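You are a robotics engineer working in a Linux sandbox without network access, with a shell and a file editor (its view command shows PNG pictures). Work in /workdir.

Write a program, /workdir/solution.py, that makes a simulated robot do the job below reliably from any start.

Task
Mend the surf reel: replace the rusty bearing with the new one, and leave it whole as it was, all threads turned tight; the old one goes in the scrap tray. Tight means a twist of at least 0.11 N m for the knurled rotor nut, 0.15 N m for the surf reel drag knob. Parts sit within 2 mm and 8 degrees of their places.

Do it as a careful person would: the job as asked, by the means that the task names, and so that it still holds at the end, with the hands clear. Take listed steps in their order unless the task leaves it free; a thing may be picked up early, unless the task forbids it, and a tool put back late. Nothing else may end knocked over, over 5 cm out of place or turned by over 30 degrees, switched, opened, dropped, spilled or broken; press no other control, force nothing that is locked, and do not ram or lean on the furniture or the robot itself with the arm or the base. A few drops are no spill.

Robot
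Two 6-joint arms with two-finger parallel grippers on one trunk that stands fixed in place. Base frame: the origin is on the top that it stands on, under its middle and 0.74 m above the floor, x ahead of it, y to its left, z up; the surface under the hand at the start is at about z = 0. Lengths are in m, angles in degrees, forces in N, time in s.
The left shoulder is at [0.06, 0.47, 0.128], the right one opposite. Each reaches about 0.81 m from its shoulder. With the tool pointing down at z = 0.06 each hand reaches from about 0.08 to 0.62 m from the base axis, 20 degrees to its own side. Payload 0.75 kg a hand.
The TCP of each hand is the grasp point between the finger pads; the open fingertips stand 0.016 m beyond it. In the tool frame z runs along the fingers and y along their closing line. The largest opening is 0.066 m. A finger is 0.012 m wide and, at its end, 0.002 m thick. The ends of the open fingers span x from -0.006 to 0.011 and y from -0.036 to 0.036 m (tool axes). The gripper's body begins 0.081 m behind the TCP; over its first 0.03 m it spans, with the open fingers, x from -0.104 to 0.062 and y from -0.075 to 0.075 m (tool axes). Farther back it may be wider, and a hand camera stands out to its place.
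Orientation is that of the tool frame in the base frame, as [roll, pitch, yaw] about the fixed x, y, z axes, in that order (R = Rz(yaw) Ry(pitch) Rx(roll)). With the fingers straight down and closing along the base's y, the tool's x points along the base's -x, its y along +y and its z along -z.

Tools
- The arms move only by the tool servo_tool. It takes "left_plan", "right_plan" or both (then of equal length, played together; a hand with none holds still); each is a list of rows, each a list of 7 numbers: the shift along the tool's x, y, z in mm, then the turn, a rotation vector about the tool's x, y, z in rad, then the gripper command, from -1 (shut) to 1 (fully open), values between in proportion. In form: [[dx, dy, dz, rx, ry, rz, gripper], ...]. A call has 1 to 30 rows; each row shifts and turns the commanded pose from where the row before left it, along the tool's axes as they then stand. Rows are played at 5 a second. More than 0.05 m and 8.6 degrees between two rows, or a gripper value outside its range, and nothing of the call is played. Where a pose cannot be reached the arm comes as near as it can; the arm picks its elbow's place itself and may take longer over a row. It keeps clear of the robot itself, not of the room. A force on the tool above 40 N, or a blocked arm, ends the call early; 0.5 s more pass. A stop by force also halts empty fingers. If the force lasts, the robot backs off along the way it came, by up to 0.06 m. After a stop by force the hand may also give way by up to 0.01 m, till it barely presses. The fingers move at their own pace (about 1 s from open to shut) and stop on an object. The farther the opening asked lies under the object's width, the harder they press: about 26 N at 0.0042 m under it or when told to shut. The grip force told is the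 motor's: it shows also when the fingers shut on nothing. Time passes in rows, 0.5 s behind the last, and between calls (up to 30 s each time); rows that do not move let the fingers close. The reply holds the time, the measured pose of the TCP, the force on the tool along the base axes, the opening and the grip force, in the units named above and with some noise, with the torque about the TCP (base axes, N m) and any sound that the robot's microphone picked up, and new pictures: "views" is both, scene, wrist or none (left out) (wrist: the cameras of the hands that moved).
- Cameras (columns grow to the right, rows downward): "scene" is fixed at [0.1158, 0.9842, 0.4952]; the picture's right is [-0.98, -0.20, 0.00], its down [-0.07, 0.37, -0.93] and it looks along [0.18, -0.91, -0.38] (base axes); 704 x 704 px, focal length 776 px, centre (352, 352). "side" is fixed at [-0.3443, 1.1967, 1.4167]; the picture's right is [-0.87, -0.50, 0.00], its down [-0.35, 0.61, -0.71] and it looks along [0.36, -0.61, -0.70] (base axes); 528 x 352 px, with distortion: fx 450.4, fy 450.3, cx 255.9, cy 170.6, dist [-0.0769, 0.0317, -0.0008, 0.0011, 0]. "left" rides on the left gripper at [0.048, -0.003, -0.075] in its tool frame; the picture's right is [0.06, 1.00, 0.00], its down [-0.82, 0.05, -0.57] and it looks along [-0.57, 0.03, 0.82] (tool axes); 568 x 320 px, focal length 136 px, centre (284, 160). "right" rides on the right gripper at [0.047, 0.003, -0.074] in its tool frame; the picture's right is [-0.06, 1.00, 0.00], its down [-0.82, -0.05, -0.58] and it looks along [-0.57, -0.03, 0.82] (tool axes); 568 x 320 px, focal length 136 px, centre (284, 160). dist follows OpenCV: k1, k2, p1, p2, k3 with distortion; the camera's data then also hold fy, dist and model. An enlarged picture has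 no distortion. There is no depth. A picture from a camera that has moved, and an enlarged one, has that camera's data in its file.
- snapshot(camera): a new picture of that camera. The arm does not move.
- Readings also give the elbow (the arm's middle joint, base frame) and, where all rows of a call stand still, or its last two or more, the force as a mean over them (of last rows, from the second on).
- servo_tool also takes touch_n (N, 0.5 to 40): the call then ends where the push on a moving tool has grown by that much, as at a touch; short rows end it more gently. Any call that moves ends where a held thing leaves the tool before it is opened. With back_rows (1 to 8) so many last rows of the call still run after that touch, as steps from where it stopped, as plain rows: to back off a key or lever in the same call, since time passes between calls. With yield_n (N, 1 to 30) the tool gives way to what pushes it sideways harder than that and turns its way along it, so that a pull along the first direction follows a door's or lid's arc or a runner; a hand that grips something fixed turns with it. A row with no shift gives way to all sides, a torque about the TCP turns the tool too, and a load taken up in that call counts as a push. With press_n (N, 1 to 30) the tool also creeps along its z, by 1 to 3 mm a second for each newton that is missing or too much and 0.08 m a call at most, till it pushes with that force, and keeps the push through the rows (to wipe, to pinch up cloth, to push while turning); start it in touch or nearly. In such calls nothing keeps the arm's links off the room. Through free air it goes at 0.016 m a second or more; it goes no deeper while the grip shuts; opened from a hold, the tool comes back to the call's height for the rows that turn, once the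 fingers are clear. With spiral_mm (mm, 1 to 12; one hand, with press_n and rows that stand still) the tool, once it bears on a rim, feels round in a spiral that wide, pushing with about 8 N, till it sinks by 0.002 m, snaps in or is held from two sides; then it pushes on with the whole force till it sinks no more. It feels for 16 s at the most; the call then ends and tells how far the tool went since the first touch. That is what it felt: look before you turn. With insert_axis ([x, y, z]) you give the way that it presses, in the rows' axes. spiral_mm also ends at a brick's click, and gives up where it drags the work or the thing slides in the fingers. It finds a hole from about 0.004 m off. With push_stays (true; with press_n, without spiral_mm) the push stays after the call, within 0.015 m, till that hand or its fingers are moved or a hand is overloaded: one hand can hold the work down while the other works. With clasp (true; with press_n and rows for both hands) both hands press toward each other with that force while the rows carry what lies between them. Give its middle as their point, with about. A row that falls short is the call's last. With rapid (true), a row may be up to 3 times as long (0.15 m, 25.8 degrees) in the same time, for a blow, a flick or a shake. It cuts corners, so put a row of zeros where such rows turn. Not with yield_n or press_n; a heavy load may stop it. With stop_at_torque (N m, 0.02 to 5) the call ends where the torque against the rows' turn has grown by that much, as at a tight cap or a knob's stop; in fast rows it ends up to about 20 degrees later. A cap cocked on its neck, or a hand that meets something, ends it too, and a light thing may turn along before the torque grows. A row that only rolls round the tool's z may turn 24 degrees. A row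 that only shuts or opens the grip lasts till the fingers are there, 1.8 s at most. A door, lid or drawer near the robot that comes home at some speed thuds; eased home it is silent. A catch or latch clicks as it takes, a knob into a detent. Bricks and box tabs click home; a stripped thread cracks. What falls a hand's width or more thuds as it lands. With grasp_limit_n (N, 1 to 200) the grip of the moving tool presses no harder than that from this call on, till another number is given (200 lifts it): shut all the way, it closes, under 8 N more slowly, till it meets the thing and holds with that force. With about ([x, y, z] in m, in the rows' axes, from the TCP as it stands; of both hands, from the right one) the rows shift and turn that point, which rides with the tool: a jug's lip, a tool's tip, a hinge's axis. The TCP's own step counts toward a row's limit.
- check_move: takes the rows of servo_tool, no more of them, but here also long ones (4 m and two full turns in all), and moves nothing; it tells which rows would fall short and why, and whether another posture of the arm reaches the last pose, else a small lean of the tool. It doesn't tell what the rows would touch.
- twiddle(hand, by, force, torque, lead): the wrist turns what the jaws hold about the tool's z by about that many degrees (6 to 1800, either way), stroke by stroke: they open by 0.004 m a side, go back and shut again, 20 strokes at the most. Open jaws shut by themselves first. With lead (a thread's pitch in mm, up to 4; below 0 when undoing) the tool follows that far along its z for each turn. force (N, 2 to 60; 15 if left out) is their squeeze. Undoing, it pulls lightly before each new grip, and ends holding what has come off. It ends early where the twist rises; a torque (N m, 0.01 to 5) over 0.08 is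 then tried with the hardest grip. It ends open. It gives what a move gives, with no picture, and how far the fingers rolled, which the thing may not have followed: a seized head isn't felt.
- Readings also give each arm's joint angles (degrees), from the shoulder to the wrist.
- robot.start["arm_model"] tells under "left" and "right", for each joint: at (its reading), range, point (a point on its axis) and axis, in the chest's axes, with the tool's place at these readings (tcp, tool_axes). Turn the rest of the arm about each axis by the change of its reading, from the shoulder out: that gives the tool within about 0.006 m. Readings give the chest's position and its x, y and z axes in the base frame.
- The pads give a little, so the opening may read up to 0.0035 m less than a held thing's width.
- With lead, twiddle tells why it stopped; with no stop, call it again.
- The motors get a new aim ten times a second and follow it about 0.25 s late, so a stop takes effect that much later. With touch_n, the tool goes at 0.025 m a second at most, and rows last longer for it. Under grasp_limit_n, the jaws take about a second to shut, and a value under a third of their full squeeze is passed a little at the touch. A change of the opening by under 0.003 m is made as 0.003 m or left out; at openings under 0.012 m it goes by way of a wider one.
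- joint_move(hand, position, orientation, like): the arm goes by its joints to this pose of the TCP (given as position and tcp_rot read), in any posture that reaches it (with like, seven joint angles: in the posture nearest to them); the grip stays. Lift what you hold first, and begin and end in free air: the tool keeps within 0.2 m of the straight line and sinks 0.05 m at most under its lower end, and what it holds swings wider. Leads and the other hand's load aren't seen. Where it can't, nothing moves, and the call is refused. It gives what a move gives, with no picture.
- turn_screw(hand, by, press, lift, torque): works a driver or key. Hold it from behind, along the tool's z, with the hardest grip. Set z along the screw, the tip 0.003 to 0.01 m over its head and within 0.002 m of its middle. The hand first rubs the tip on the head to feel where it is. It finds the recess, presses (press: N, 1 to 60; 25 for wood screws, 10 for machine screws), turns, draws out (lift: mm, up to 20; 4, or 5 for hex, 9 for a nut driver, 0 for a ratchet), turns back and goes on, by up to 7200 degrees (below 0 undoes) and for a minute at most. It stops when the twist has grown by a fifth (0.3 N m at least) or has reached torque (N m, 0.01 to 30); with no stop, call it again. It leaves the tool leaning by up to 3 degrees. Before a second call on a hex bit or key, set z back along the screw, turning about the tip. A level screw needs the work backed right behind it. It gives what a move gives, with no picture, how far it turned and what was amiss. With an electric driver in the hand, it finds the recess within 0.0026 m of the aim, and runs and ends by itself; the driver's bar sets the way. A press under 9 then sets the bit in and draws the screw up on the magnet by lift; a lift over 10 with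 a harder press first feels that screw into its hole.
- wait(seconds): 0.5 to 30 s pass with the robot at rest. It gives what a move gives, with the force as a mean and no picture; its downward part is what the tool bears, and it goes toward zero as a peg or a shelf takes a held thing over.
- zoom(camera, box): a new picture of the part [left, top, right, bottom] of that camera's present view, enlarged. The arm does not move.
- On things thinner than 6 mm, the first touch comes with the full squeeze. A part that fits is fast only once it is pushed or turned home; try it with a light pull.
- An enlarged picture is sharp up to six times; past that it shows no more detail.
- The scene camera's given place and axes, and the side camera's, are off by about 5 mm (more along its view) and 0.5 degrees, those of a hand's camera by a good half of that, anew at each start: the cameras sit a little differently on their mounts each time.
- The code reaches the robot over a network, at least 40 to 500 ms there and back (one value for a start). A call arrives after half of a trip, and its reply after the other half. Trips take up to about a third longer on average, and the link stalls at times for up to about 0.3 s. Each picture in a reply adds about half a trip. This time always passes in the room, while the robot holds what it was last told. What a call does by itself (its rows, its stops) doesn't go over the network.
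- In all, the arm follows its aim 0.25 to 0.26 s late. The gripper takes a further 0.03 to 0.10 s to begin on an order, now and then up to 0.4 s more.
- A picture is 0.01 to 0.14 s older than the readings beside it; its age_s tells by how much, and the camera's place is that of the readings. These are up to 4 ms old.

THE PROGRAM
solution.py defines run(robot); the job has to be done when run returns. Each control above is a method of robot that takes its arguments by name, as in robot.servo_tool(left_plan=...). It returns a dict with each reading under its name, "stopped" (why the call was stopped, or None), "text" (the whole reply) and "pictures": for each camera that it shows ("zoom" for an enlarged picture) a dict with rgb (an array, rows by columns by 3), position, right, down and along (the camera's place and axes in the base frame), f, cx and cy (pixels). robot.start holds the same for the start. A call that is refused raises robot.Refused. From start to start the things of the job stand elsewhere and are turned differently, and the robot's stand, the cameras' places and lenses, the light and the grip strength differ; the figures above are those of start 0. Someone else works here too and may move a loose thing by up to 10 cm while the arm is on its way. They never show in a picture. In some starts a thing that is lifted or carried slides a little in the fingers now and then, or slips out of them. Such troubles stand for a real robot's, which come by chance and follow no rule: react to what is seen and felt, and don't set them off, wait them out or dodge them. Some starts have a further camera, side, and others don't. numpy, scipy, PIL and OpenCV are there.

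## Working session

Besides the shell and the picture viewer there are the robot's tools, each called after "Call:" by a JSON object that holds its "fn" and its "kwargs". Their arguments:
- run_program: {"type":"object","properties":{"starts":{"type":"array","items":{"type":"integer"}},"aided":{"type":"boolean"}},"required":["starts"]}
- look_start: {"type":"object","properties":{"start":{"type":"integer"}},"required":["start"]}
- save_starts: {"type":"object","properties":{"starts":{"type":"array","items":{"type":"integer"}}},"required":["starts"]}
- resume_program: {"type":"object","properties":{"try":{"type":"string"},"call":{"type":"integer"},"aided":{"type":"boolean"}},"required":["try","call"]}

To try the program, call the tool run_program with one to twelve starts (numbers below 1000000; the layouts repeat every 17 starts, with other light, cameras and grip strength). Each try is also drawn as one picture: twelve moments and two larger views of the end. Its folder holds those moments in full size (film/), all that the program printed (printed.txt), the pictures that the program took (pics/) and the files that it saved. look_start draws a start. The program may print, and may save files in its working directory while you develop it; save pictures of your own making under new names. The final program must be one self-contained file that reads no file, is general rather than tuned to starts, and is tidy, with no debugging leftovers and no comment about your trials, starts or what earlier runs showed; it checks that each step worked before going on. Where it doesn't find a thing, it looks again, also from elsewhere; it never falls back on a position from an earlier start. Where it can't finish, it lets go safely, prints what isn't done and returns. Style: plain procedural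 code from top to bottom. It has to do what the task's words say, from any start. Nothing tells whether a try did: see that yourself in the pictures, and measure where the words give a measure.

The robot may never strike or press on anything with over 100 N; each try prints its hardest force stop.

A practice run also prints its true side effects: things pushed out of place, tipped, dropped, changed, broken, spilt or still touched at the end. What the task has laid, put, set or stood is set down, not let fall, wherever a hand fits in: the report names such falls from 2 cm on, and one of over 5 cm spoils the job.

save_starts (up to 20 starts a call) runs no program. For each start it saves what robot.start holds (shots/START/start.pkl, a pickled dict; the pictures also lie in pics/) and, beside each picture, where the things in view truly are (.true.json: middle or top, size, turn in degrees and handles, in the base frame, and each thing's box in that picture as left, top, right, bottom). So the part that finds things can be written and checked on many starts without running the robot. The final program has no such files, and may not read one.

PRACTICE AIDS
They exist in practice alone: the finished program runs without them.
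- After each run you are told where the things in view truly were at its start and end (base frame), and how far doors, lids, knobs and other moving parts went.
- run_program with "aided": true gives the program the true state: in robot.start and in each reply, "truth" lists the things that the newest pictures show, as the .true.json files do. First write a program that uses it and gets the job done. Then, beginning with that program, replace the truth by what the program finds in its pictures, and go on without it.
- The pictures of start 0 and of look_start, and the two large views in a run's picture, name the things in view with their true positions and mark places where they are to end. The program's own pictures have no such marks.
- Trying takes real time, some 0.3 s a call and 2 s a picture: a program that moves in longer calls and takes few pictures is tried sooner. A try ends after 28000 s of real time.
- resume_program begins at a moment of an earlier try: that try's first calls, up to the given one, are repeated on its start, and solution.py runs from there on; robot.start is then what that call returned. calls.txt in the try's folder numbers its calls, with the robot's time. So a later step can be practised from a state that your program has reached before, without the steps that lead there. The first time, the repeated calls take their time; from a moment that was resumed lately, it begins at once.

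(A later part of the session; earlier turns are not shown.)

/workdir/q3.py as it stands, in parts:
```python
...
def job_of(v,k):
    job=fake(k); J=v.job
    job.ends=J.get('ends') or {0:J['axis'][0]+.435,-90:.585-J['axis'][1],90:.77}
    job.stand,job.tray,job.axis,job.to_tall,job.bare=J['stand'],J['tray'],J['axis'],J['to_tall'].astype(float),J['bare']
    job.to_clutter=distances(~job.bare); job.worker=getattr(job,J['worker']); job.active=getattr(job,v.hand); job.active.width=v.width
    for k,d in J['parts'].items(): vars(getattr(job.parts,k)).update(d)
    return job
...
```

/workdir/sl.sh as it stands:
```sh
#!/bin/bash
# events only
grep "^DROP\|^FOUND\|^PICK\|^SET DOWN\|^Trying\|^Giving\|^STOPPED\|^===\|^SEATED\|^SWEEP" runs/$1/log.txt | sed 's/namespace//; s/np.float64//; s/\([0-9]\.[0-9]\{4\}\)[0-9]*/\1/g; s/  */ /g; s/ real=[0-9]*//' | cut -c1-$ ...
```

Call:
{"fn": "run_program", "kwargs": {"starts": [206,210,218,219,221,222,223,224,225,226,227,228], "aided": true}}

```text
start 206: the program ran to its end; ended at 1514 s after 1134 calls; force stops 0; side effects: none; picture: runs/053_start206/film.png
truly, at the start (base frame, m): new bearing middle [0.253, -0.124, 0.005], turned 154.0 degrees; reel rotor middle [0.225, 0.02, 0.114], turned -90.0 degrees; surf reel spool middle [0.24, 0.02, 0.141], turned -90.0 degrees; surf reel drag knob middle [0.24, 0.02, 0.169], turned -90.0 degrees; scrap top [0.24, 0.21, 0.004], turned -90.0 degrees; scrap tray middle [0.24, 0.21, 0.012], turned -90.0 degrees; leaflet middle [0.496, 0.337, 0.133], turned -93.0 degrees
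truly, at the end (base frame, m): new bearing middle [0.24, 0.02, 0.086], turned 137.0 degrees; reel rotor middle [0.225, 0.02, 0.114], turned -90.0 degrees; surf reel spool middle [0.24, 0.02, 0.141], turned 162.0 degrees; surf reel drag knob middle [0.24, 0.02, 0.169], turned 109.0 degrees; leaflet middle [0.496, 0.337, 0.133], turned -93.0 degrees; scrap tray middle [0.24, 0.21, 0.012], turned -90.0 degrees
Trying again: the shim washer slipped out
Trying again: the shim washer slipped out
Trying again: the shim washer slipped out
Trying again: the shim washer slipped out
The reel is mended.

start 210: the program ran to its end; ended at 2320 s after 1413 calls; force stops 0; side effects: none; picture: runs/053_start210/film.png
truly, at the start (base frame, m): new bearing middle [0.116, -0.021, 0.005], turned 87.0 degrees; reel rotor middle [0.275, -0.08, 0.114], turned -90.0 degrees; surf reel spool middle [0.29, -0.08, 0.141], turned -90.0 degrees; surf reel drag knob middle [0.29, -0.08, 0.169], turned -90.0 degrees; scrap top [0.29, 0.11, 0.004], turned -90.0 degrees; scrap tray middle [0.29, 0.11, 0.012], turned -90.0 degrees; leaflet middle [0.547, 0.097, 0.133], turned -86.0 degrees
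truly, at the end (base frame, m): new bearing middle [0.116, -0.021, 0.005], turned 87.0 degrees; reel rotor middle [0.399, -0.36, 0.032], turned -90.0 degrees; red shim washer middle [0.162, -0.174, 0.002], turned 45.0 degrees; surf reel spool middle [-0.039, -0.352, 0.029], turned -143.0 degrees; knurled rotor nut middle [0.263, -0.248, 0.005], turned -140.0 degrees; surf reel drag knob middle [0.387, -0.17, 0.009], turned 134.0 degrees; rusty bearing middle [0.287, 0.126, 0.009], turned 109.0 degrees; scrap top [0.286, 0.119, 0.004], turned -91.0 degrees; yellow ferrule cap middle [0.345, 0.66, 0.009], turned 90.0 degrees; winding check middle [0.245, 0.66, 0.005], turned -90.0 degrees; tapered fore grip middle [0.375, 0.73, 0.017], turned -90.0 degrees; red lock nut middle [0.245, 0.73, 0.007], turned 90.0 degrees
Trying again: the drag knob slipped out
Trying again: the spool slipped out
Trying again: the rotor nut slipped out
Trying again: the rusty bearing slipped out
Giving up: the spool is not to be found. Not done: have the spool at hand, have the shim washer at hand, have the rotor nut at hand, put on the new bearing, put on the rotor, put on the rotor nut, square up the rotor, put on the shim washer, put on the spool, put on the drag knob, check the bail.

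start 218: the program ran to its end; ended at 1604 s after 1297 calls; force stops 0; side effects: none; picture: runs/053_start218/film.png
truly, at the start (base frame, m): new bearing middle [0.11, -0.193, 0.005], turned 26.0 degrees; reel rotor middle [0.175, 0.02, 0.114], turned -90.0 degrees; surf reel spool middle [0.19, 0.02, 0.141], turned -90.0 degrees; surf reel drag knob middle [0.19, 0.02, 0.169], turned -90.0 degrees; scrap top [0.19, 0.21, 0.004], turned -90.0 degrees; leaflet middle [0.402, 0.313, 0.133], turned -93.0 degrees; scrap tray middle [0.19, 0.21, 0.012], turned -90.0 degrees
truly, at the end (base frame, m): new bearing middle [0.19, 0.02, 0.086], turned 83.0 degrees; reel rotor middle [0.176, 0.02, 0.114], turned -88.0 degrees; surf reel spool middle [0.19, 0.02, 0.141], turned 164.0 degrees; surf reel drag knob middle [0.19, 0.02, 0.169], turned -44.0 degrees; rusty bearing middle [0.186, 0.209, 0.009], turned 170.0 degrees; scrap top [0.19, 0.209, 0.004], turned -90.0 degrees; leaflet middle [0.402, 0.313, 0.133], turned -93.0 degrees; scrap tray middle [0.19, 0.209, 0.012], turned -90.0 degrees
Trying again: the rotor nut slipped out
Trying again: stopped in row 14 (right hand): the held thing left the tool; the commanded pose is now the measured one
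Trying again: the rotor slipped out
Trying again: the new bearing is not where it was
The reel is mended.

start 219: the program ran to its end; ended at 2820 s after 1505 calls; force stops 0; side effects: sr worn was dropped, not set down; picture: runs/053_start219/film.png
truly, at the start (base frame, m): new bearing middle [0.196, -0.172, 0.005], turned -51.0 degrees; reel rotor middle [0.175, 0.02, 0.114], turned -90.0 degrees; surf reel spool middle [0.19, 0.02, 0.141], turned -90.0 degrees; surf reel drag knob middle [0.19, 0.02, 0.169], turned -90.0 degrees; scrap top [0.19, 0.21, 0.004], turned -90.0 degrees; scrap tray middle [0.19, 0.21, 0.012], turned -90.0 degrees; leaflet middle [0.414, 0.419, 0.133], turned -107.0 degrees
truly, at the end (base frame, m): new bearing middle [0.19, 0.02, 0.086], turned 144.0 degrees; reel rotor middle [0.176, 0.02, 0.114], turned -90.0 degrees; surf reel spool middle [0.19, 0.019, 0.142], turned -90.0 degrees; surf reel drag knob middle [0.194, 0.017, 0.174], turned 54.0 degrees; rusty bearing middle [0.17, 0.172, 0.016], turned 18.0 degrees; scrap top [0.19, 0.21, 0.004], turned -90.0 degrees; leaflet middle [0.414, 0.419, 0.133], turned -107.0 degrees; scrap tray middle [0.19, 0.21, 0.012], turned -90.0 degrees
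Trying again: the drag knob slipped out
Trying again: stopped in row 7 (right hand): the held thing left the tool; the commanded pose is now the measured one
Trying again: stopped in row 5 (right hand): the held thing left the tool; the commanded pose is now the measured one
Trying again: the rotor slipped out
Trying again: the rusty bearing slipped out
Trying again: the new bearing slipped out
Trying again: the rotor nut has slid in the fingers
Trying again: the drag knob is not where it was
Giving up: the drag knob is not to be found. Not done: put on the drag knob, check the bail.

start 221: the program ran to its end; ended at 2565 s after 1836 calls; force stops 0; side effects: sr spool was dropped, not set down; sr rotor was dropped, not set down; picture: runs/053_start221/film.png
truly, at the start (base frame, m): new bearing middle [0.229, -0.115, 0.005], turned 141.0 degrees; reel rotor middle [0.225, 0.02, 0.114], turned -90.0 degrees; surf reel spool middle [0.24, 0.02, 0.141], turned -90.0 degrees; surf reel drag knob middle [0.24, 0.02, 0.169], turned -90.0 degrees; scrap top [0.24, 0.21, 0.004], turned -90.0 degrees; scrap tray middle [0.24, 0.21, 0.012], turned -90.0 degrees; leaflet middle [0.529, 0.33, 0.133], turned -96.0 degrees
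truly, at the end (base frame, m): new bearing middle [0.24, 0.02, 0.086], turned 133.0 degrees; reel rotor middle [0.225, 0.019, 0.114], turned -86.0 degrees; surf reel spool middle [0.24, 0.02, 0.141], turned 120.0 degrees; surf reel drag knob middle [0.24, 0.02, 0.169], turned 117.0 degrees; rusty bearing middle [0.241, 0.207, 0.009], turned -177.0 degrees; scrap top [0.24, 0.209, 0.004], turned -90.0 degrees; leaflet middle [0.529, 0.33, 0.133], turned -96.0 degrees; scrap tray middle [0.24, 0.209, 0.012], turned -90.0 degrees
Trying again: the spool slipped out
Trying again: the rotor nut slipped out
Trying again: the rotor slipped out
Trying again: stopped in row 5 (left hand): the held thing left the tool; the commanded pose is now the measured one
Trying again: the new bearing is not where it was
Trying again: the rotor slipped out
Trying again: the rotor is not where it was
Trying again: stopped in row 6 (left hand): the held thing left the tool; the commanded pose is now the measured one
Trying again: stopped in row 6 (left hand): the arm was blocked; the commanded pose is now the measured one
Trying again: the bail had been turned
The reel is mended.

start 222: the program ran to its end; ended at 1576 s after 1125 calls; force stops 0; side effects: sr worn was dropped, not set down; picture: runs/053_start222/film.png
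truly, at the start (base frame, m): new bearing middle [0.482, -0.169, 0.005], turned 61.0 degrees; reel rotor middle [0.275, -0.18, 0.114], turned -90.0 degrees; surf reel spool middle [0.29, -0.18, 0.141], turned -90.0 degrees; surf reel drag knob middle [0.29, -0.18, 0.169], turned -90.0 degrees; scrap top [0.29, 0.01, 0.004], turned -90.0 degrees; yellow ferrule cap middle [0.345, 0.56, 0.009], turned 90.0 degrees; winding check middle [0.245, 0.56, 0.005], turned -90.0 degrees; tapered fore grip middle [0.375, 0.63, 0.017], turned -90.0 degrees; red lock nut middle [0.245, 0.63, 0.007], turned 90.0 degrees; reel seat middle [0.375, 0.7, 0.037], turned -90.0 degrees
truly, at the end (base frame, m): new bearing middle [0.29, -0.18, 0.086], turned -54.0 degrees; reel rotor middle [0.275, -0.18, 0.114], turned -91.0 degrees; surf reel spool middle [0.29, -0.18, 0.141], turned 155.0 degrees; surf reel drag knob middle [0.29, -0.18, 0.169], turned 96.0 degrees; rusty bearing middle [0.318, 0.045, 0.016], turned -49.0 degrees; scrap top [0.291, 0.01, 0.004], turned -90.0 degrees; yellow ferrule cap middle [0.345, 0.56, 0.009], turned 90.0 degrees; winding check middle [0.245, 0.56, 0.005], turned -90.0 degrees; tapered fore grip middle [0.375, 0.63, 0.017], turned -90.0 degrees; red lock nut middle [0.245, 0.63, 0.007], turned 90.0 degrees; reel seat middle [0.375, 0.7, 0.037], turned -90.0 degrees
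Trying again: the rusty bearing slipped out
Trying again: the new bearing slipped out
The reel is mended.

start 223: the program ran to its end; ended at 892 s after 578 calls; force stops 0; side effects: sr worn was dropped, not set down; picture: runs/053_start223/film.png
truly, at the start (base frame, m): new bearing middle [0.253, -0.124, 0.005], turned 154.0 degrees; reel rotor middle [0.225, 0.02, 0.114], turned -90.0 degrees; surf reel spool middle [0.24, 0.02, 0.141], turned -90.0 degrees; surf reel drag knob middle [0.24, 0.02, 0.169], turned -90.0 degrees; scrap top [0.24, 0.21, 0.004], turned -90.0 degrees; scrap tray middle [0.24, 0.21, 0.012], turned -90.0 degrees; leaflet middle [0.496, 0.337, 0.133], turned -93.0 degrees
truly, at the end (base frame, m): new bearing middle [0.245, -0.242, 0.012], turned -55.0 degrees; reel rotor middle [0.246, 0.358, 0.032], turned -88.0 degrees; red shim washer middle [0.34, 0.198, 0.002], turned -86.0 degrees; surf reel spool middle [0.334, 0.117, 0.024], turned 81.0 degrees; knurled rotor nut middle [0.153, 0.162, 0.005], turned -92.0 degrees; surf reel drag knob middle [0.15, 0.209, 0.009], turned -24.0 degrees; rusty bearing middle [0.235, 0.227, 0.009], turned -11.0 degrees; scrap top [0.24, 0.228, 0.004], turned -100.0 degrees; leaflet middle [0.496, 0.337, 0.133], turned -93.0 degrees; scrap tray middle [0.24, 0.228, 0.012], turned -100.0 degrees
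Trying again: the rotor nut slipped out
Trying again: the rusty bearing slipped out
Trying again: the new bearing slipped out
Trying again: the hands have no room for the new bearing
Trying again: the hands have no room for the new bearing
Trying again: the hands have no room for the new bearing
Trying again: the new bearing is not where it was
Trying again: the hands have no room for the new bearing
Trying again: the hands have no room for the new bearing
Trying again: the new bearing is not where it was
Giving up: it went wrong too often. Not done: put on the new bearing, put on the rotor, put on the rotor nut, square up the rotor, put on the shim washer, put on the spool, put on the drag knob, check the bail.

start 224: the program ran to its end; ended at 3830 s after 2571 calls; force stops 0; side effects: sr shim on the floor; sr worn on the floor; sr worn was dropped, not set down; picture: runs/053_start224/film.png
truly, at the start (base frame, m): new bearing middle [0.354, -0.172, 0.005], turned 168.0 degrees; reel rotor middle [0.275, -0.08, 0.114], turned -90.0 degrees; surf reel spool middle [0.29, -0.08, 0.141], turned -90.0 degrees; surf reel drag knob middle [0.29, -0.08, 0.169], turned -90.0 degrees; scrap top [0.29, 0.11, 0.004], turned -90.0 degrees; scrap tray middle [0.29, 0.11, 0.012], turned -90.0 degrees; leaflet middle [0.604, 0.115, 0.133], turned -98.0 degrees
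truly, at the end (base frame, m): new bearing middle [0.29, -0.079, 0.086], turned 83.0 degrees; reel rotor middle [0.276, -0.08, 0.114], turned -90.0 degrees; surf reel spool middle [0.257, -0.397, 0.03], turned -169.0 degrees; knurled rotor nut middle [0.29, -0.08, 0.129], turned 36.0 degrees; surf reel drag knob middle [0.301, -0.313, 0.009], turned -95.0 degrees; scrap top [0.29, 0.111, 0.004], turned -90.0 degrees; yellow ferrule cap middle [0.345, 0.66, 0.009], turned 90.0 degrees; winding check middle [0.245, 0.66, 0.005], turned -90.0 degrees; tapered fore grip middle [0.375, 0.73, 0.017], turned -90.0 degrees; red lock nut middle [0.245, 0.73, 0.007], turned 90.0 degrees
Trying again: the rusty bearing slipped out
Trying again: the rusty bearing is not where it was
Trying again: the rusty bearing is not where it was
Trying again: the rusty bearing is not where it was
Trying again: the rusty bearing is not where it was
Trying again: the rusty bearing slipped out
Trying again: the new bearing is not where it was
Trying again: the new bearing slipped out
Trying again: the new bearing slipped out
Trying again: stopped in row 4 (right hand): the held thing left the tool; the commanded pose is now the measured one
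Trying again: the hands have no room for the new bearing
Trying again: stopped in row 18 (right hand): the held thing left the tool; the commanded pose is now the measured one
Giving up: the shim washer is not to be found. Not done: put on the shim washer, put on the spool, put on the drag knob, check the bail.

start 225: the program ran to its end; ended at 1625 s after 1120 calls; force stops 0; side effects: none; picture: runs/053_start225/film.png
truly, at the start (base frame, m): new bearing middle [0.34, 0.004, 0.005], turned -77.0 degrees; reel rotor middle [0.275, -0.08, 0.114], turned -90.0 degrees; surf reel spool middle [0.29, -0.08, 0.141], turned -90.0 degrees; surf reel drag knob middle [0.29, -0.08, 0.169], turned -90.0 degrees; scrap top [0.29, 0.11, 0.004], turned -90.0 degrees; yellow ferrule cap middle [0.345, 0.66, 0.009], turned 90.0 degrees; winding check middle [0.245, 0.66, 0.005], turned -90.0 degrees; scrap tray middle [0.29, 0.11, 0.012], turned -90.0 degrees; tapered fore grip middle [0.375, 0.73, 0.017], turned -90.0 degrees; red lock nut middle [0.245, 0.73, 0.007], turned 90.0 degrees; reel seat middle [0.375, 0.8, 0.037], turned -90.0 degrees
truly, at the end (base frame, m): new bearing middle [0.29, -0.08, 0.086], turned -79.0 degrees; reel rotor middle [0.275, -0.079, 0.114], turned -92.0 degrees; surf reel spool middle [0.29, -0.08, 0.141], turned -35.0 degrees; knurled rotor nut middle [0.29, -0.08, 0.129], turned 29.0 degrees; surf reel drag knob middle [0.29, -0.08, 0.169], turned 107.0 degrees; rusty bearing middle [0.286, 0.121, 0.009], turned -132.0 degrees; scrap top [0.292, 0.123, 0.004], turned -97.0 degrees
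Trying again: the drag knob slipped out
Trying again: the rotor nut slipped out
Trying again: the rusty bearing slipped out
Trying again: stopped in row 4 (left hand): the held thing left the tool; the commanded pose is now the measured one
Trying again: the rotor nut does not go over the shaft
Trying again: the spool slipped out
The reel is mended.

start 226: the program ran to its end; ended at 2163 s after 1656 calls; force stops 0; side effects: none; picture: runs/053_start226/film.png
truly, at the start (base frame, m): new bearing middle [0.367, -0.12, 0.005], turned -133.0 degrees; reel rotor middle [0.225, 0.02, 0.114], turned -90.0 degrees; surf reel spool middle [0.24, 0.02, 0.141], turned -90.0 degrees; surf reel drag knob middle [0.24, 0.02, 0.169], turned -90.0 degrees; scrap top [0.24, 0.21, 0.004], turned -90.0 degrees; scrap tray middle [0.24, 0.21, 0.012], turned -90.0 degrees; leaflet middle [0.513, 0.241, 0.133], turned -73.0 degrees
truly, at the end (base frame, m): new bearing middle [0.24, 0.02, 0.086], turned 65.0 degrees; reel rotor middle [0.225, 0.018, 0.114], turned -81.0 degrees; surf reel spool middle [0.24, 0.02, 0.141], turned 136.0 degrees; surf reel drag knob middle [0.24, 0.02, 0.169], turned 113.0 degrees; rusty bearing middle [0.242, 0.213, 0.009], turned -178.0 degrees; scrap top [0.24, 0.21, 0.004], turned -90.0 degrees; leaflet middle [0.513, 0.241, 0.133], turned -73.0 degrees; scrap tray middle [0.24, 0.21, 0.012], turned -90.0 degrees
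Trying again: the spool slipped out
Trying again: the rotor nut slipped out
Trying again: the new bearing slipped out
Trying again: the rotor nut slipped out
Trying again: stopped in row 6 (left hand): the arm was blocked; the commanded pose is now the measured one
Trying again: the bail had been turned
The reel is mended.

start 227: the program ran to its end; ended at 1433 s after 1091 calls; force stops 0; side effects: none; picture: runs/053_start227/film.png
truly, at the start (base frame, m): new bearing middle [0.116, -0.021, 0.005], turned 87.0 degrees; reel rotor middle [0.275, -0.08, 0.114], turned -90.0 degrees; surf reel spool middle [0.29, -0.08, 0.141], turned -90.0 degrees; surf reel drag knob middle [0.29, -0.08, 0.169], turned -90.0 degrees; scrap top [0.29, 0.11, 0.004], turned -90.0 degrees; yellow ferrule cap middle [0.345, 0.66, 0.009], turned 90.0 degrees; winding check middle [0.245, 0.66, 0.005], turned -90.0 degrees; scrap tray middle [0.29, 0.11, 0.012], turned -90.0 degrees; tapered fore grip middle [0.375, 0.73, 0.017], turned -90.0 degrees; red lock nut middle [0.245, 0.73, 0.007], turned 90.0 degrees; leaflet middle [0.547, 0.097, 0.133], turned -86.0 degrees
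truly, at the end (base frame, m): new bearing middle [0.29, -0.08, 0.086], turned 46.0 degrees; reel rotor middle [0.276, -0.08, 0.114], turned -90.0 degrees; surf reel spool middle [0.29, -0.08, 0.141], turned 160.0 degrees; surf reel drag knob middle [0.29, -0.08, 0.169], turned -92.0 degrees; rusty bearing middle [0.283, 0.113, 0.009], turned 7.0 degrees; scrap top [0.29, 0.112, 0.004], turned -90.0 degrees
Trying again: the drag knob slipped out
Trying again: stopped in row 5 (right hand): the held thing left the tool; the commanded pose is now the measured one
Trying again: the rusty bearing slipped out
Trying again: the rotor nut slipped out
Trying again: the drag knob is not where it was
The reel is mended.

start 228: the program ran to its end; ended at 1757 s after 1323 calls; force stops 0; side effects: none; picture: runs/053_start228/film.png
truly, at the start (base frame, m): new bearing middle [0.425, -0.065, 0.005], turned 69.0 degrees; reel rotor middle [0.275, 0.02, 0.114], turned -90.0 degrees; surf reel spool middle [0.29, 0.02, 0.141], turned -90.0 degrees; surf reel drag knob middle [0.29, 0.02, 0.169], turned -90.0 degrees; scrap top [0.29, 0.21, 0.004], turned -90.0 degrees; scrap tray middle [0.29, 0.21, 0.012], turned -90.0 degrees; leaflet middle [0.508, 0.323, 0.133], turned -104.0 degrees
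truly, at the end (base frame, m): new bearing middle [0.29, 0.02, 0.086], turned 28.0 degrees; reel rotor middle [0.276, 0.019, 0.114], turned -90.0 degrees; surf reel spool middle [0.29, 0.02, 0.141], turned 177.0 degrees; surf reel drag knob middle [0.29, 0.02, 0.169], turned -59.0 degrees; rusty bearing middle [0.292, 0.207, 0.009], turned 178.0 degrees; scrap top [0.29, 0.206, 0.004], turned -90.0 degrees; leaflet middle [0.509, 0.322, 0.133], turned -104.0 degrees; scrap tray middle [0.29, 0.206, 0.012], turned -90.0 degrees
Trying again: the drag knob slipped out
Trying again: the shim washer slipped out
Trying again: the rotor nut slipped out
Trying again: the new bearing slipped out
Trying again: the drag knob has slid in the fingers
The reel is mended.
```

```bash
cd /workdir; grep -h "LAST BAIL" runs/053_*/log.txt | cut -c1-20 | tr '\n' ' '; echo; for s in 219 223; do echo "##### $s"; ./sl.sh 053_start$s 140 | tail -32; done
```

```text
LAST BAIL 0.0 LAST BAIL -4.0 LAST BAIL -10.999999 LAST BAIL -1.0 LAST BAIL 5.0 LAST BAIL 5.0 LAST BAIL -11.0 LAST BAIL -1.0 LAST BAIL 5.0 LAST BAIL 1.0 
##### 219
=== have the rotor nut at hand t=981 view=101
=== put on the new bearing t=981 view=101
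PICK new bearing right [ 0.1874 -0.1796 -0.0017] 75 [0. 0.] 0.0350 None
DROP new bearing [ 187. -176. 225.] ([0.169, -0.163, 0.005], 180)
Trying again: the new bearing slipped out
FOUND new bearing [ 0.1599 -0.1673 0.0005] None
PICK new bearing right [ 0.1599 -0.1673 0.0005] -210 [0. 0.] 0.0201 None
SEATED new bearing [-0.1647 1.5465 80.2648] 81.7159 None 0
=== put on the rotor t=1152 view=106
PICK rotor right [ 0.4907 -0.3539 -0.0001] 90 [0. 0.] 0.0533 None
SEATED rotor [-0.3605 0.8041 82.1 ] 82.1459 90.0 0
=== put on the rotor nut t=1249 view=111
PICK rotor nut right [ 0.2285 -0.3356 0.0004] 90 [0. 0.] 0.0379 None
Trying again: the rotor nut has slid in the fingers
SET DOWN rotor nut right [ 0.14 -0.17 0. ]
PICK rotor nut right [ 0.1397 -0.1699 -0. ] -225 [0. 0.] 0.0227 None
SEATED rotor nut [ -0.3086 0.3779 124.4412] 124.2134 None 2174.9772
=== square up the rotor t=1549 view=118
SEATED rotor [-0.4022 -0.2931 81.8449] 82.1459 -44.0 0
SEATED rotor [-0.6521 0.4631 82.0374] 82.1459 62.0 0
SEATED rotor [-0.0756 0.5718 81.43 ] 82.1459 90.0 0
=== put on the shim washer t=1627 view=128
PICK shim washer right [ 0.3413 -0.2429 -0.0007] 60 [0. 0.] 0.0216 None
SEATED shim washer [ -0.4406 0.5105 136.9763] 136.7066 None 0
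=== put on the spool t=1701 view=131
PICK spool right [ 0.3789 -0.1784 -0.0001] 90 [0. 0.] 0.0803 None
SEATED spool [ -0.4878 -0.2572 117.9455] 117.9864 None 0
=== put on the drag knob t=1795 view=135
PICK drag knob left [ 0.196 0.1352 -0.0003] 90 [ -0. -15.] 0.0034 None
Trying again: the drag knob is not where it was
Giving up: the drag knob is not to be found. Not done: put on the drag knob, check the bail.
=== end t=2810 view=429
##### 223
DROP rusty bearing [240. 233. 102.] ([0.241, 0.229, 0.009], 0)
Trying again: the rusty bearing slipped out
FOUND rusty bearing [0.2406 0.2319 0.0029] None
PICK rusty bearing left [0.2406 0.2319 0.0029] -15 [0. 0.] 0.0177 None
SET DOWN rusty bearing left [0.2382 0.2314 0.004 ]
=== have the drag knob at hand t=589 view=47
=== have the spool at hand t=589 view=47
=== have the shim washer at hand t=589 view=47
=== have the rotor nut at hand t=589 view=47
=== put on the new bearing t=589 view=47
PICK new bearing right [ 0.2476 -0.1215 -0.0015] -75 [0. 0.] 0.0186 None
SET DOWN new bearing right [0.13 0.03 0. ]
DROP new bearing [199. -60. 246.] ([0.245, -0.242, 0.012], 90)
Trying again: the new bearing slipped out
FOUND new bearing [ 0.2295 -0.0069 0.0071] (tilt=90, way=(65.7))
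Trying again: the hands have no room for the new bearing
FOUND new bearing [ 0.2613 -0.0108 0.0071] (tilt=90, way=(7.5))
Trying again: the hands have no room for the new bearing
FOUND new bearing [ 0.255 -0.0108 0.0071] (tilt=90, way=(26.25))
Trying again: the hands have no room for the new bearing
FOUND new bearing [ 0.3196 -0.0181 0.008 ] (tilt=90, way=(-97.5))
PICK new bearing right [ 0.3196 -0.0181 0.008 ] -98 [ 4. 33.] 0.0031 (tilt=90, way=(-97.5))
Trying again: the new bearing is not where it was
FOUND new bearing [ 0.2565 -0.0093 0.0066] (tilt=90, way=(52.5))
Trying again: the hands have no room for the new bearing
FOUND new bearing [ 0.2552 -0.0099 0.0081] (tilt=90, way=(15.0))
Trying again: the hands have no room for the new bearing
FOUND new bearing [ 0.3188 -0.0181 0.0075] (tilt=90, way=(-103.05))
PICK new bearing right [ 0.3188 -0.0181 0.0075] -103 [ 8. 33.] 0.0027 (tilt=90, way=(-103.05))
Trying again: the new bearing is not where it was
Giving up: it went wrong too often. Not done: put on the new bearing, put on the rotor, put on the rotor nut, square up the rotor, put on th
=== end t=882 view=137
```

```bash
cd /workdir && for s in 221; do echo "##### $s"; ./sl.sh 053_start$s 150 | head -75; done
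```

```text
##### 221
=== find the reel t=0 view=0
=== look round t=65 view=10
=== take off the drag knob t=92 view=22
SET DOWN drag knob left [0.16 0.19 0. ]
=== take off the spool t=215 view=24
SET DOWN spool left [0.34 0.12 0. ]
DROP spool [247. 20. 340.] ([0.323, -0.11, 0.024], 180)
Trying again: the spool slipped out
FOUND spool [ 0.3242 -0.1143 -0. ] (tilt=180, way=(-0.0))
=== take off the shim washer t=256 view=30
SET DOWN shim washer left [0.34 0.12 0. ]
=== look at the bail t=298 view=32
=== take off the rotor nut t=314 view=34
SET DOWN rotor nut left [0.34 0.18 0. ]
DROP rotor nut [300. 125. 341.] ([0.297, 0.103, 0.005], 180)
Trying again: the rotor nut slipped out
FOUND rotor nut [0.2998 0.1053 0. ] None
=== take off the rotor t=452 view=39
SET DOWN rotor left [0.29 0.35 0. ]
DROP rotor [287. 348. 147.] ([0.367, 0.34, 0.038], 93)
Trying again: the rotor slipped out
FOUND rotor [ 0.3648 0.3401 -0.0005] (tilt=93, way=(-7.5))
=== scrap the rusty bearing t=509 view=46
STOPPED t 562.1 p [245.8 24.2 164.2] tilt [-1.1 1.5] yaw -92.5 F [0.2, -0.6, 5.6] T [0.17, -0.04, -0.02] w 0.0061 32.5 stopped in row 5 (left hand): t
Trying again: stopped in row 5 (left hand): the held thing left the tool; the commanded pose is now the measured one
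SET DOWN rusty bearing left [0.2438 0.213 0.004 ]
=== have the drag knob at hand t=616 view=52
=== have the spool at hand t=616 view=52
=== have the shim washer at hand t=616 view=52
=== have the rotor nut at hand t=616 view=52
=== put on the new bearing t=616 view=52
PICK new bearing right [ 0.2277 -0.113 -0.0014] -105 [ 4. 14.] 0.0140 None
Trying again: the new bearing is not where it was
FOUND new bearing [ 0.1759 -0.1387 0.0005] None
PICK new bearing right [ 0.1759 -0.1387 0.0005] -135 [0. 0.] 0.0145 None
SET DOWN new bearing right [0.14 0.03 0. ]
PICK new bearing left [ 0.1435 0.0279 -0.0006] -195 [0. 0.] 0.0132 None
SEATED new bearing [-0.4223 -0.9498 79.9326] 81.9813 None 0
=== put on the rotor t=798 view=60
PICK rotor left [ 0.3648 0.3401 -0.0005] -98 [-15. 2.] 0.0249 (tilt=93, way=(-7.5))
SET DOWN rotor left [0.25 0.35 0. ]
FOUND rotor [ 0.2527 0.3515 -0.0007] None
PICK rotor left [ 0.2527 0.3515 -0.0007] -90 [0. 0.] 0.0582 None
PICK rotor left [ 0.2535 0.3536 -0.0025] -32 [0. 0.] 0.0378 None
DROP rotor [256. 353. 224.] ([0.097, 0.258, 0.022], 61)
Trying again: the rotor slipped out
FOUND rotor [ 0.1064 0.2696 -0.0014] (tilt=61, way=(210.0))
PICK rotor left [ 0.1064 0.2696 -0.0014] -150 [31. 18.] 0.0325 (tilt=61, way=(210.0))
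SET DOWN rotor left [0.27 0.37 0. ]
FOUND rotor [ 0.2712 0.3707 -0.0007] None
PICK rotor left [ 0.2712 0.3707 -0.0007] -90 [0. 0.] 0.0602 None
Trying again: the rotor is not where it was
FOUND rotor [ 0.271 0.3703 -0.0009] None
PICK rotor left [ 0.271 0.3703 -0.0009] -120 [0. 0.] 0.0580 None
PICK rotor left [ 0.2707 0.3716 -0.0022] -180 [0. 0.] 0.0524 None
STOPPED t 1025.1 p [267.6 373. 245. ] tilt [-1.2 0.8] yaw -177.7 F [-1.6, 0.2, -0.6] T [0.01, -0.09, 0.01] w 0.0173 0.1 stopped in row 6 (left hand): 
Trying again: stopped in row 6 (left hand): the held thing left the tool; the commanded pose is now the measured one
FOUND rotor [0.1365 0.2959 0.0005] None
PICK rotor left [0.1365 0.2959 0.0005] -90 [ 0. 15.] 0.0278 None
PICK rotor left [ 0.1402 0.293 -0.0023] -174 [-15. -2.] 0.0333 None
SET DOWN rotor left [0.32 0.34 0. ]
PICK rotor left [ 0.3218 0.3369 -0.0014] -94 [0. 0.] 0.0505 None
SEATED rotor [-0.1665 -0.2938 82.5923] 81.9036 77.0 0
=== put on the rotor nut t=1158 view=91
PICK rotor nut left [0.2998 0.1053 0. ] 90 [ -0. -15.] 0.0060 None
SET DOWN rotor nut left [0.32 0.18 0. ]
PICK rotor nut left [0.3199 0.1805 0.0006] -180 [0. 0.] 0.0174 None
SEATED rotor nut [ 0.2646 0.1432 124.3338] 123.8151 None 2172.0691
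=== square up the rotor t=1407 view=96
SEATED rotor [ 0.1981 0.0564 82.8066] 81.9036 78.0 0
=== put on the shim washer t=1408 view=98
PICK shim washer left [ 0.3399 0.1201 -0.0002] 75 [0. 0.] 0.0226 None
SEATED shim washer [ 0.3232 0.1513 137.0238] 137.0578 None 0
=== put on the spool t=1475 view=101
PICK spool right [ 0.3242 -0.1143 -0. ] 10 [-33. -6.] 0.0258 (tilt=180, way=(-0.0))
```

```bash
cd /workdir && ./sl.sh 053_start221 220 | tail -n +76; echo; ./sl.sh 053_start226 220 | tail -18; echo; ./sl.sh 053_start219 140 | head -16; grep -n "dropped\|fell\|fall" runs/053_start221/printed.txt runs/053_start221/calls.txt | head
```

```text
SET DOWN spool right [ 0.37 -0.2 0. ]
FOUND spool [ 0.3666 -0.2035 -0.001 ] (tilt=92, way=(183.75))
PICK spool right [ 0.3666 -0.2035 -0.001 ] -176 [34. 2.] 0.0651 (tilt=92, way=(183.75))
SET DOWN spool right [ 0.37 -0.2 0. ]
FOUND spool [ 0.3732 -0.1979 -0.0003] None
PICK spool right [ 0.3732 -0.1979 -0.0003] 90 [0. 0.] 0.0870 None
SET DOWN spool right [0.12 0.02 0. ]
PICK spool left [ 0.124 0.0226 -0.0006] -210 [0. 0.] 0.0091 None
SEATED spool [ -0.141 -0.3385 117.7458] 117.7058 None 0
=== put on the drag knob t=1727 view=111
PICK drag knob left [ 0.16 0.1889 -0.0004] -28 [0. 0.] 0.0152 None
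SEATED drag knob [ 0.3605 1.0751 162.3832] 161.5747 -77.3176 1558.6758
=== check the bail t=1992 view=114
DROP (forced bail)
STOPPED t 2005.6 p [247.5 23.5 189.8] tilt [ 0.6 -0. ] yaw -12.4 F [-0.1, -0.8, 0.2] T [0.04, -0.03, -0.39] w 0.009 32.1 stopped in row 6 (left hand): the arm was blocked; the commanded pose is now the measured one ['sto
Trying again: stopped in row 6 (left hand): the arm was blocked; the commanded pose is now the measured one
SET DOWN drag knob left [0.14 0.18 0. ]
SET DOWN spool left [0.33 0.12 0. ]
SEATED rotor [ 0.1698 -0.0463 82.2549] 81.9036 79.0000 0
SEATED rotor [ 0.0961 0.5817 81.9949] 81.9036 89.0 0
PICK spool left [ 0.3302 0.1201 -0.0002] 15 [0. 0.] 0.0135 None
SEATED spool [ 0.1954 0.4109 117.5812] 117.7058 None 0
PICK drag knob left [ 0.1376 0.1797 -0.001 ] -43 [0. 0.] 0.0243 None
SEATED drag knob [ 0.2656 0.2729 161.3085] 161.5747 -66.9616 1551.4111
Trying again: the bail had been turned
=== end t=2558 view=134

SEATED spool [ -0.0486 -0.156 117.9138] 117.9455 None 0
=== put on the drag knob t=1363 view=83
PICK drag knob left [ 0.1505 0.1899 -0.001 ] -169 [0. 0.] 0.0212 None
SEATED drag knob [ 0.1752 0.9195 162.6002] 160.9496 -72.2090 1553.2661
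=== check the bail t=1621 view=86
DROP (forced bail)
STOPPED t 1633.8 p [244. 24.8 190.2] tilt [0.6 0.3] yaw -5.0 F [0.5, -1.0, -0.5] T [0.03, -0.03, 0.18] w 0.0061 33.1 stopped in row 6 (left hand): the arm was blocked; the commanded pose is now the measured one ['stops s
Trying again: stopped in row 6 (left hand): the arm was blocked; the commanded pose is now the measured one
SET DOWN drag knob left [0.15 0.19 0. ]
SET DOWN spool left [0.33 0.12 0. ]
SEATED rotor [ 0.0524 0.5716 82.2378] 82.0243 86.9999 0
SEATED rotor [-0.2743 0.196 82.3053] 82.0243 -262.0 0
PICK spool left [ 0.3314 0.1186 -0.0015] 75 [0. 0.] 0.0173 None
SEATED spool [ 0.4979 -0.2913 117.9062] 117.9455 None 0
PICK drag knob left [ 0.15 0.1905 -0.0007] -12 [0. 0.] 0.0251 None
SEATED drag knob [ 0.4461 0.0772 160.9865] 160.9496 -69.6118 1555.0554
Trying again: the bail had been turned
=== end t=2155 view=105

=== find the reel t=0 view=0
=== look round t=51 view=8
=== take off the drag knob t=83 view=20
SET DOWN drag knob right [ 0.37 -0.17 0. ]
DROP drag knob [210. -12. 243.] ([0.196, 0.018, 0.174], 2)
Trying again: the drag knob slipped out
FOUND drag knob [ 0.196 0.1352 -0.0003] None
=== take off the spool t=474 view=76
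SET DOWN spool right [ 0.38 -0.18 0. ]
=== take off the shim washer t=530 view=78
SET DOWN shim washer right [ 0.32 -0.23 0. ]
STOPPED t 560.7 p [ 322. -230.5 98.3] tilt [-0.4 -0.3] yaw 44.8 F [-0.3, -0.4, 1.3] T [-0.03, 0.08, 0.03] w 0.0 21.5 stopped in row 7 (right
Trying again: stopped in row 7 (right hand): the held thing left the tool; the commanded pose is now the measured one
FOUND shim washer [ 0.3413 -0.2429 -0.0007] None
=== look at the bail t=569 view=80
=== take off the rotor nut t=578 view=82
```

```bash
cd /workdir && ls runs/053_start221; tail -3 runs/053_start221/printed.txt | cut -c1-300; grep -n "thud" runs/053_start221/log.txt | cut -c1-260; sed -n 1,3p runs/053_start221/calls.txt | cut -c1-200; grep -c . runs/053_start221/calls.txt; grep -n "thud" runs/053_start221/calls.txt | cut -c1-200 | head
```

```text
calls.txt
film
film.png
fits
log.txt
map.png
pics
printed.txt
solution.py
views
Trying again: stopped in row 6 (left hand): the arm was blocked; the commanded pose is now the measured one
Trying again: the bail had been turned
The reel is mended.
571:STOPPED t 1025.1 p [267.6 373.  245. ] tilt [-1.2  0.8] yaw -177.7 F [-1.6, 0.2, -0.6] T [0.01, -0.09, 0.01] w 0.0173 0.1 stopped in row 6 (left hand): the held thing left the tool; the commanded pose is now the measured one ['heard: thud', 'stopped in row
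1 4.1 s servo_tool
2 4.9 s servo_tool
3 5.8 s servo_tool
1836
```

```bash
cd /workdir && awk '/DROP drag knob/{f=1} f{print; n++} n>22{exit}' runs/053_start219/log.txt | cut -c1-170; grep -n "toppled new\|FOUND new" runs/053_start223/log.txt | cut -c1-130 | head -24
```

```text
DROP drag knob [210. -12. 243.] ([0.196, 0.018, 0.174], 2)
Trying again: the drag knob slipped out
measure drag knob 22 like 0.54 share 0.27 [145.1  47.2   7.1] 0.0
no drag knob 23 0.22
toppled drag knob 23 tint 0.02 wood 0.00 known 0.03 clear 0.91 [298.9  10.    6.2] [147.  66.]
measure drag knob 24 like 0.49 share 0.38 [86.4 52.7 -0.1] 0.0
no drag knob 25 0.19
toppled drag knob 25 tint 0.09 wood 0.02 known 0.10 clear 0.87 [297.2   9.3   7.1] [147.  45.]
no drag knob 26 0.03
toppled drag knob 26 tint 0.00 wood 0.00 known 0.00 clear 0.22 [192.2 -19.9   0. ] [109.  15.]
no drag knob 27 0.01
measure drag knob 28 like 0.42 share 0.27 [163.6  -4.8   7. ] 0.0
measure drag knob 29 like 0.39 share 0.25 [298.3  37.6   7.2] 0.0
measure drag knob 30 like 0.34 share 0.12 [267.4   9.7   6.8] 0.0
no drag knob 31 0.0
toppled drag knob 31 tint 0.01 wood 0.69 known 0.70 clear 1.00 [262.2 -27.4  -1.4] [109. 300.]
measure drag knob 32 like 0.39 share 0.25 [304.1  15.7   7.4] 0.0
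measure drag knob 33 like 0.29 share 0.10 [312.   -9.3   7. ] 0.0
toppled drag knob 33 tint 0.07 wood 0.01 known 0.08 clear 1.00 [303.3   8.1   7.1] [147. -75.]
mount left [ 1.6 -0.9  0.9] [-0.18 -0.01  0.06] 0.99
settled 0 [ 1.2 -0.5 -3.8] [0.3 0.2 0.2]
plate match 0.62 [0.1911 0.0279] 0.4052763806589619
stand fit 35 24 67 0 [ 2.2  2.1 -0.4] [-0.45 -0.23 -1.35]
414:toppled new bearing 51 tint 0.48 wood 0.10 known 0.59 clear 0.96 [255.8  -4.5   7.1] [90.  0.]
417:toppled new bearing 53 tint 0.24 wood 0.03 known 0.26 clear 0.47 [232.5  -6.6   7.1] [90. 22.]
420:toppled new bearing 55 tint 0.48 wood 0.09 known 0.57 clear 0.95 [260.2  -5.4   7.5] [90.  8.]
422:toppled new bearing 56 tint 0.29 wood 0.09 known 0.38 clear 0.97 [369.4  -4.9   9. ] [ 90. -32.]
425:toppled new bearing 58 tint 0.45 wood 0.47 known 0.92 clear 0.94 [272.6 -16.3   9.4] [90. 45.]
428:toppled new bearing 60 tint 0.42 wood 0.12 known 0.54 clear 0.89 [261.6  -1.    6.2] [ 90. -11.]
430:toppled new bearing 61 tint 0.05 wood 0.02 known 0.07 clear 0.70 [364.8   2.5   7.1] [90. 60.]
433:toppled new bearing 63 tint 0.40 wood 0.07 known 0.48 clear 0.93 [353.3  -5.8   7.1] [90. 94.]
435:toppled new bearing 64 tint 0.00 wood 0.04 known 0.44 clear 0.92 [343.4 178.5   0. ] [ 90. -26.]
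437:toppled new bearing 65 tint 0.38 wood 0.04 known 0.48 clear 0.84 [354.9  97.7   1.2] [ 90. 124.]
439:toppled new bearing 66 tint 0.01 wood 0.01 known 0.02 clear 0.36 [253.8   0.9   7.1] [ 90. -22.]
442:toppled new bearing 68 tint 0.47 wood 0.06 known 0.53 clear 0.95 [247.9  -6.3   7.1] [90. 81.]
444:toppled new bearing 69 tint 0.00 wood 0.41 known 1.00 clear 0.87 [269.3 173.7  -0.4] [ 90. 128.]
446:toppled new bearing 70 tint 0.00 wood 0.03 known 0.27 clear 0.62 [222.  189.4  -0.1] [90. 34.]
448:toppled new bearing 71 tint 0.21 wood 0.05 known 0.26 clear 0.95 [352.   -1.2   7.1] [90. 64.]
451:toppled new bearing 73 tint 0.44 wood 0.03 known 0.47 clear 0.86 [365.1 103.1   0.9] [ 90. -41.]
453:toppled new bearing 74 tint 0.04 wood 0.01 known 0.05 clear 0.67 [350.8  26.5   7.1] [90. 22.]
456:toppled new bearing 76 tint 0.05 wood 0.02 known 0.07 clear 0.78 [358.   -1.3   7.1] [90. 99.]
459:toppled new bearing 78 tint 0.00 wood 0.33 known 1.00 clear 0.87 [206.8 181.4   0. ] [90. 82.]
461:toppled new bearing 79 tint 0.48 wood 0.01 known 0.50 clear 0.45 [231.5  -7.2   8. ] [90. 52.]
464:toppled new bearing 81 tint 0.10 wood 0.01 known 0.11 clear 0.55 [237.1  -5.1   7.1] [90. 49.]
466:toppled new bearing 82 tint 0.70 wood 0.01 known 0.70 clear 0.64 [158.9 215.    0.8] [90. 81.]
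468:toppled new bearing 83 tint 0.00 wood 0.41 known 1.00 clear 0.87 [207.1 183.2  -3.6] [90. 45.]
470:toppled new bearing 84 tint 0.28 wood 0.01 known 0.29 clear 0.88 [-0.4 55.8  0.4] [90. 75.]
```

```bash
cd /workdir && grep -B1 "FOUND new" runs/053_start223/log.txt | grep toppled | cut -c1-130; ns=$(grep -B1 "FOUND new" runs/053_start223/log.txt | grep toppled | awk '{printf "%03d\n",$4}'); cat > q5.py <<E
exec(open('q3.py').read().split("if __name__")[0])
ims=[]
for n in [int(k) for k in """$ns""".split()][:6]:
    v=V('053_start223',n); job=job_of(v,223%17); part=job.parts.new
    f=sorted(glob.glob('runs/053_start223/fits/%03d_lie*'%n))[-1]
    ims.append(np.hstack([cv2.resize(bgr(v.rgb),(455,256)),cv2.imread(f)]))
cv2.imwrite('m.png',np.hstack([np.vstack(ims[:3]),np.vstack(ims[3:6])]))
E
python3 q5.py
```

```text
toppled new bearing 86 tint 0.78 wood 0.08 known 0.86 clear 0.94 [229.5  -6.9   7.1] [90. 66.]
toppled new bearing 99 tint 0.54 wood 0.18 known 0.72 clear 0.97 [261.3 -10.8   7.1] [90.  8.]
toppled new bearing 101 tint 0.65 wood 0.11 known 0.76 clear 0.90 [255.  -10.8   7.1] [90. 26.]
toppled new bearing 115 tint 0.84 wood 0.14 known 0.98 clear 0.88 [319.6 -18.1   8. ] [ 90. -98.]
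toppled new bearing 119 tint 0.59 wood 0.12 known 0.71 clear 0.91 [256.5  -9.3   6.6] [90. 52.]
toppled new bearing 121 tint 0.67 wood 0.07 known 0.74 clear 0.86 [255.2  -9.9   8.1] [90. 15.]
toppled new bearing 135 tint 0.85 wood 0.12 known 0.97 clear 0.90 [318.8 -18.1   7.5] [  90. -103.]
```

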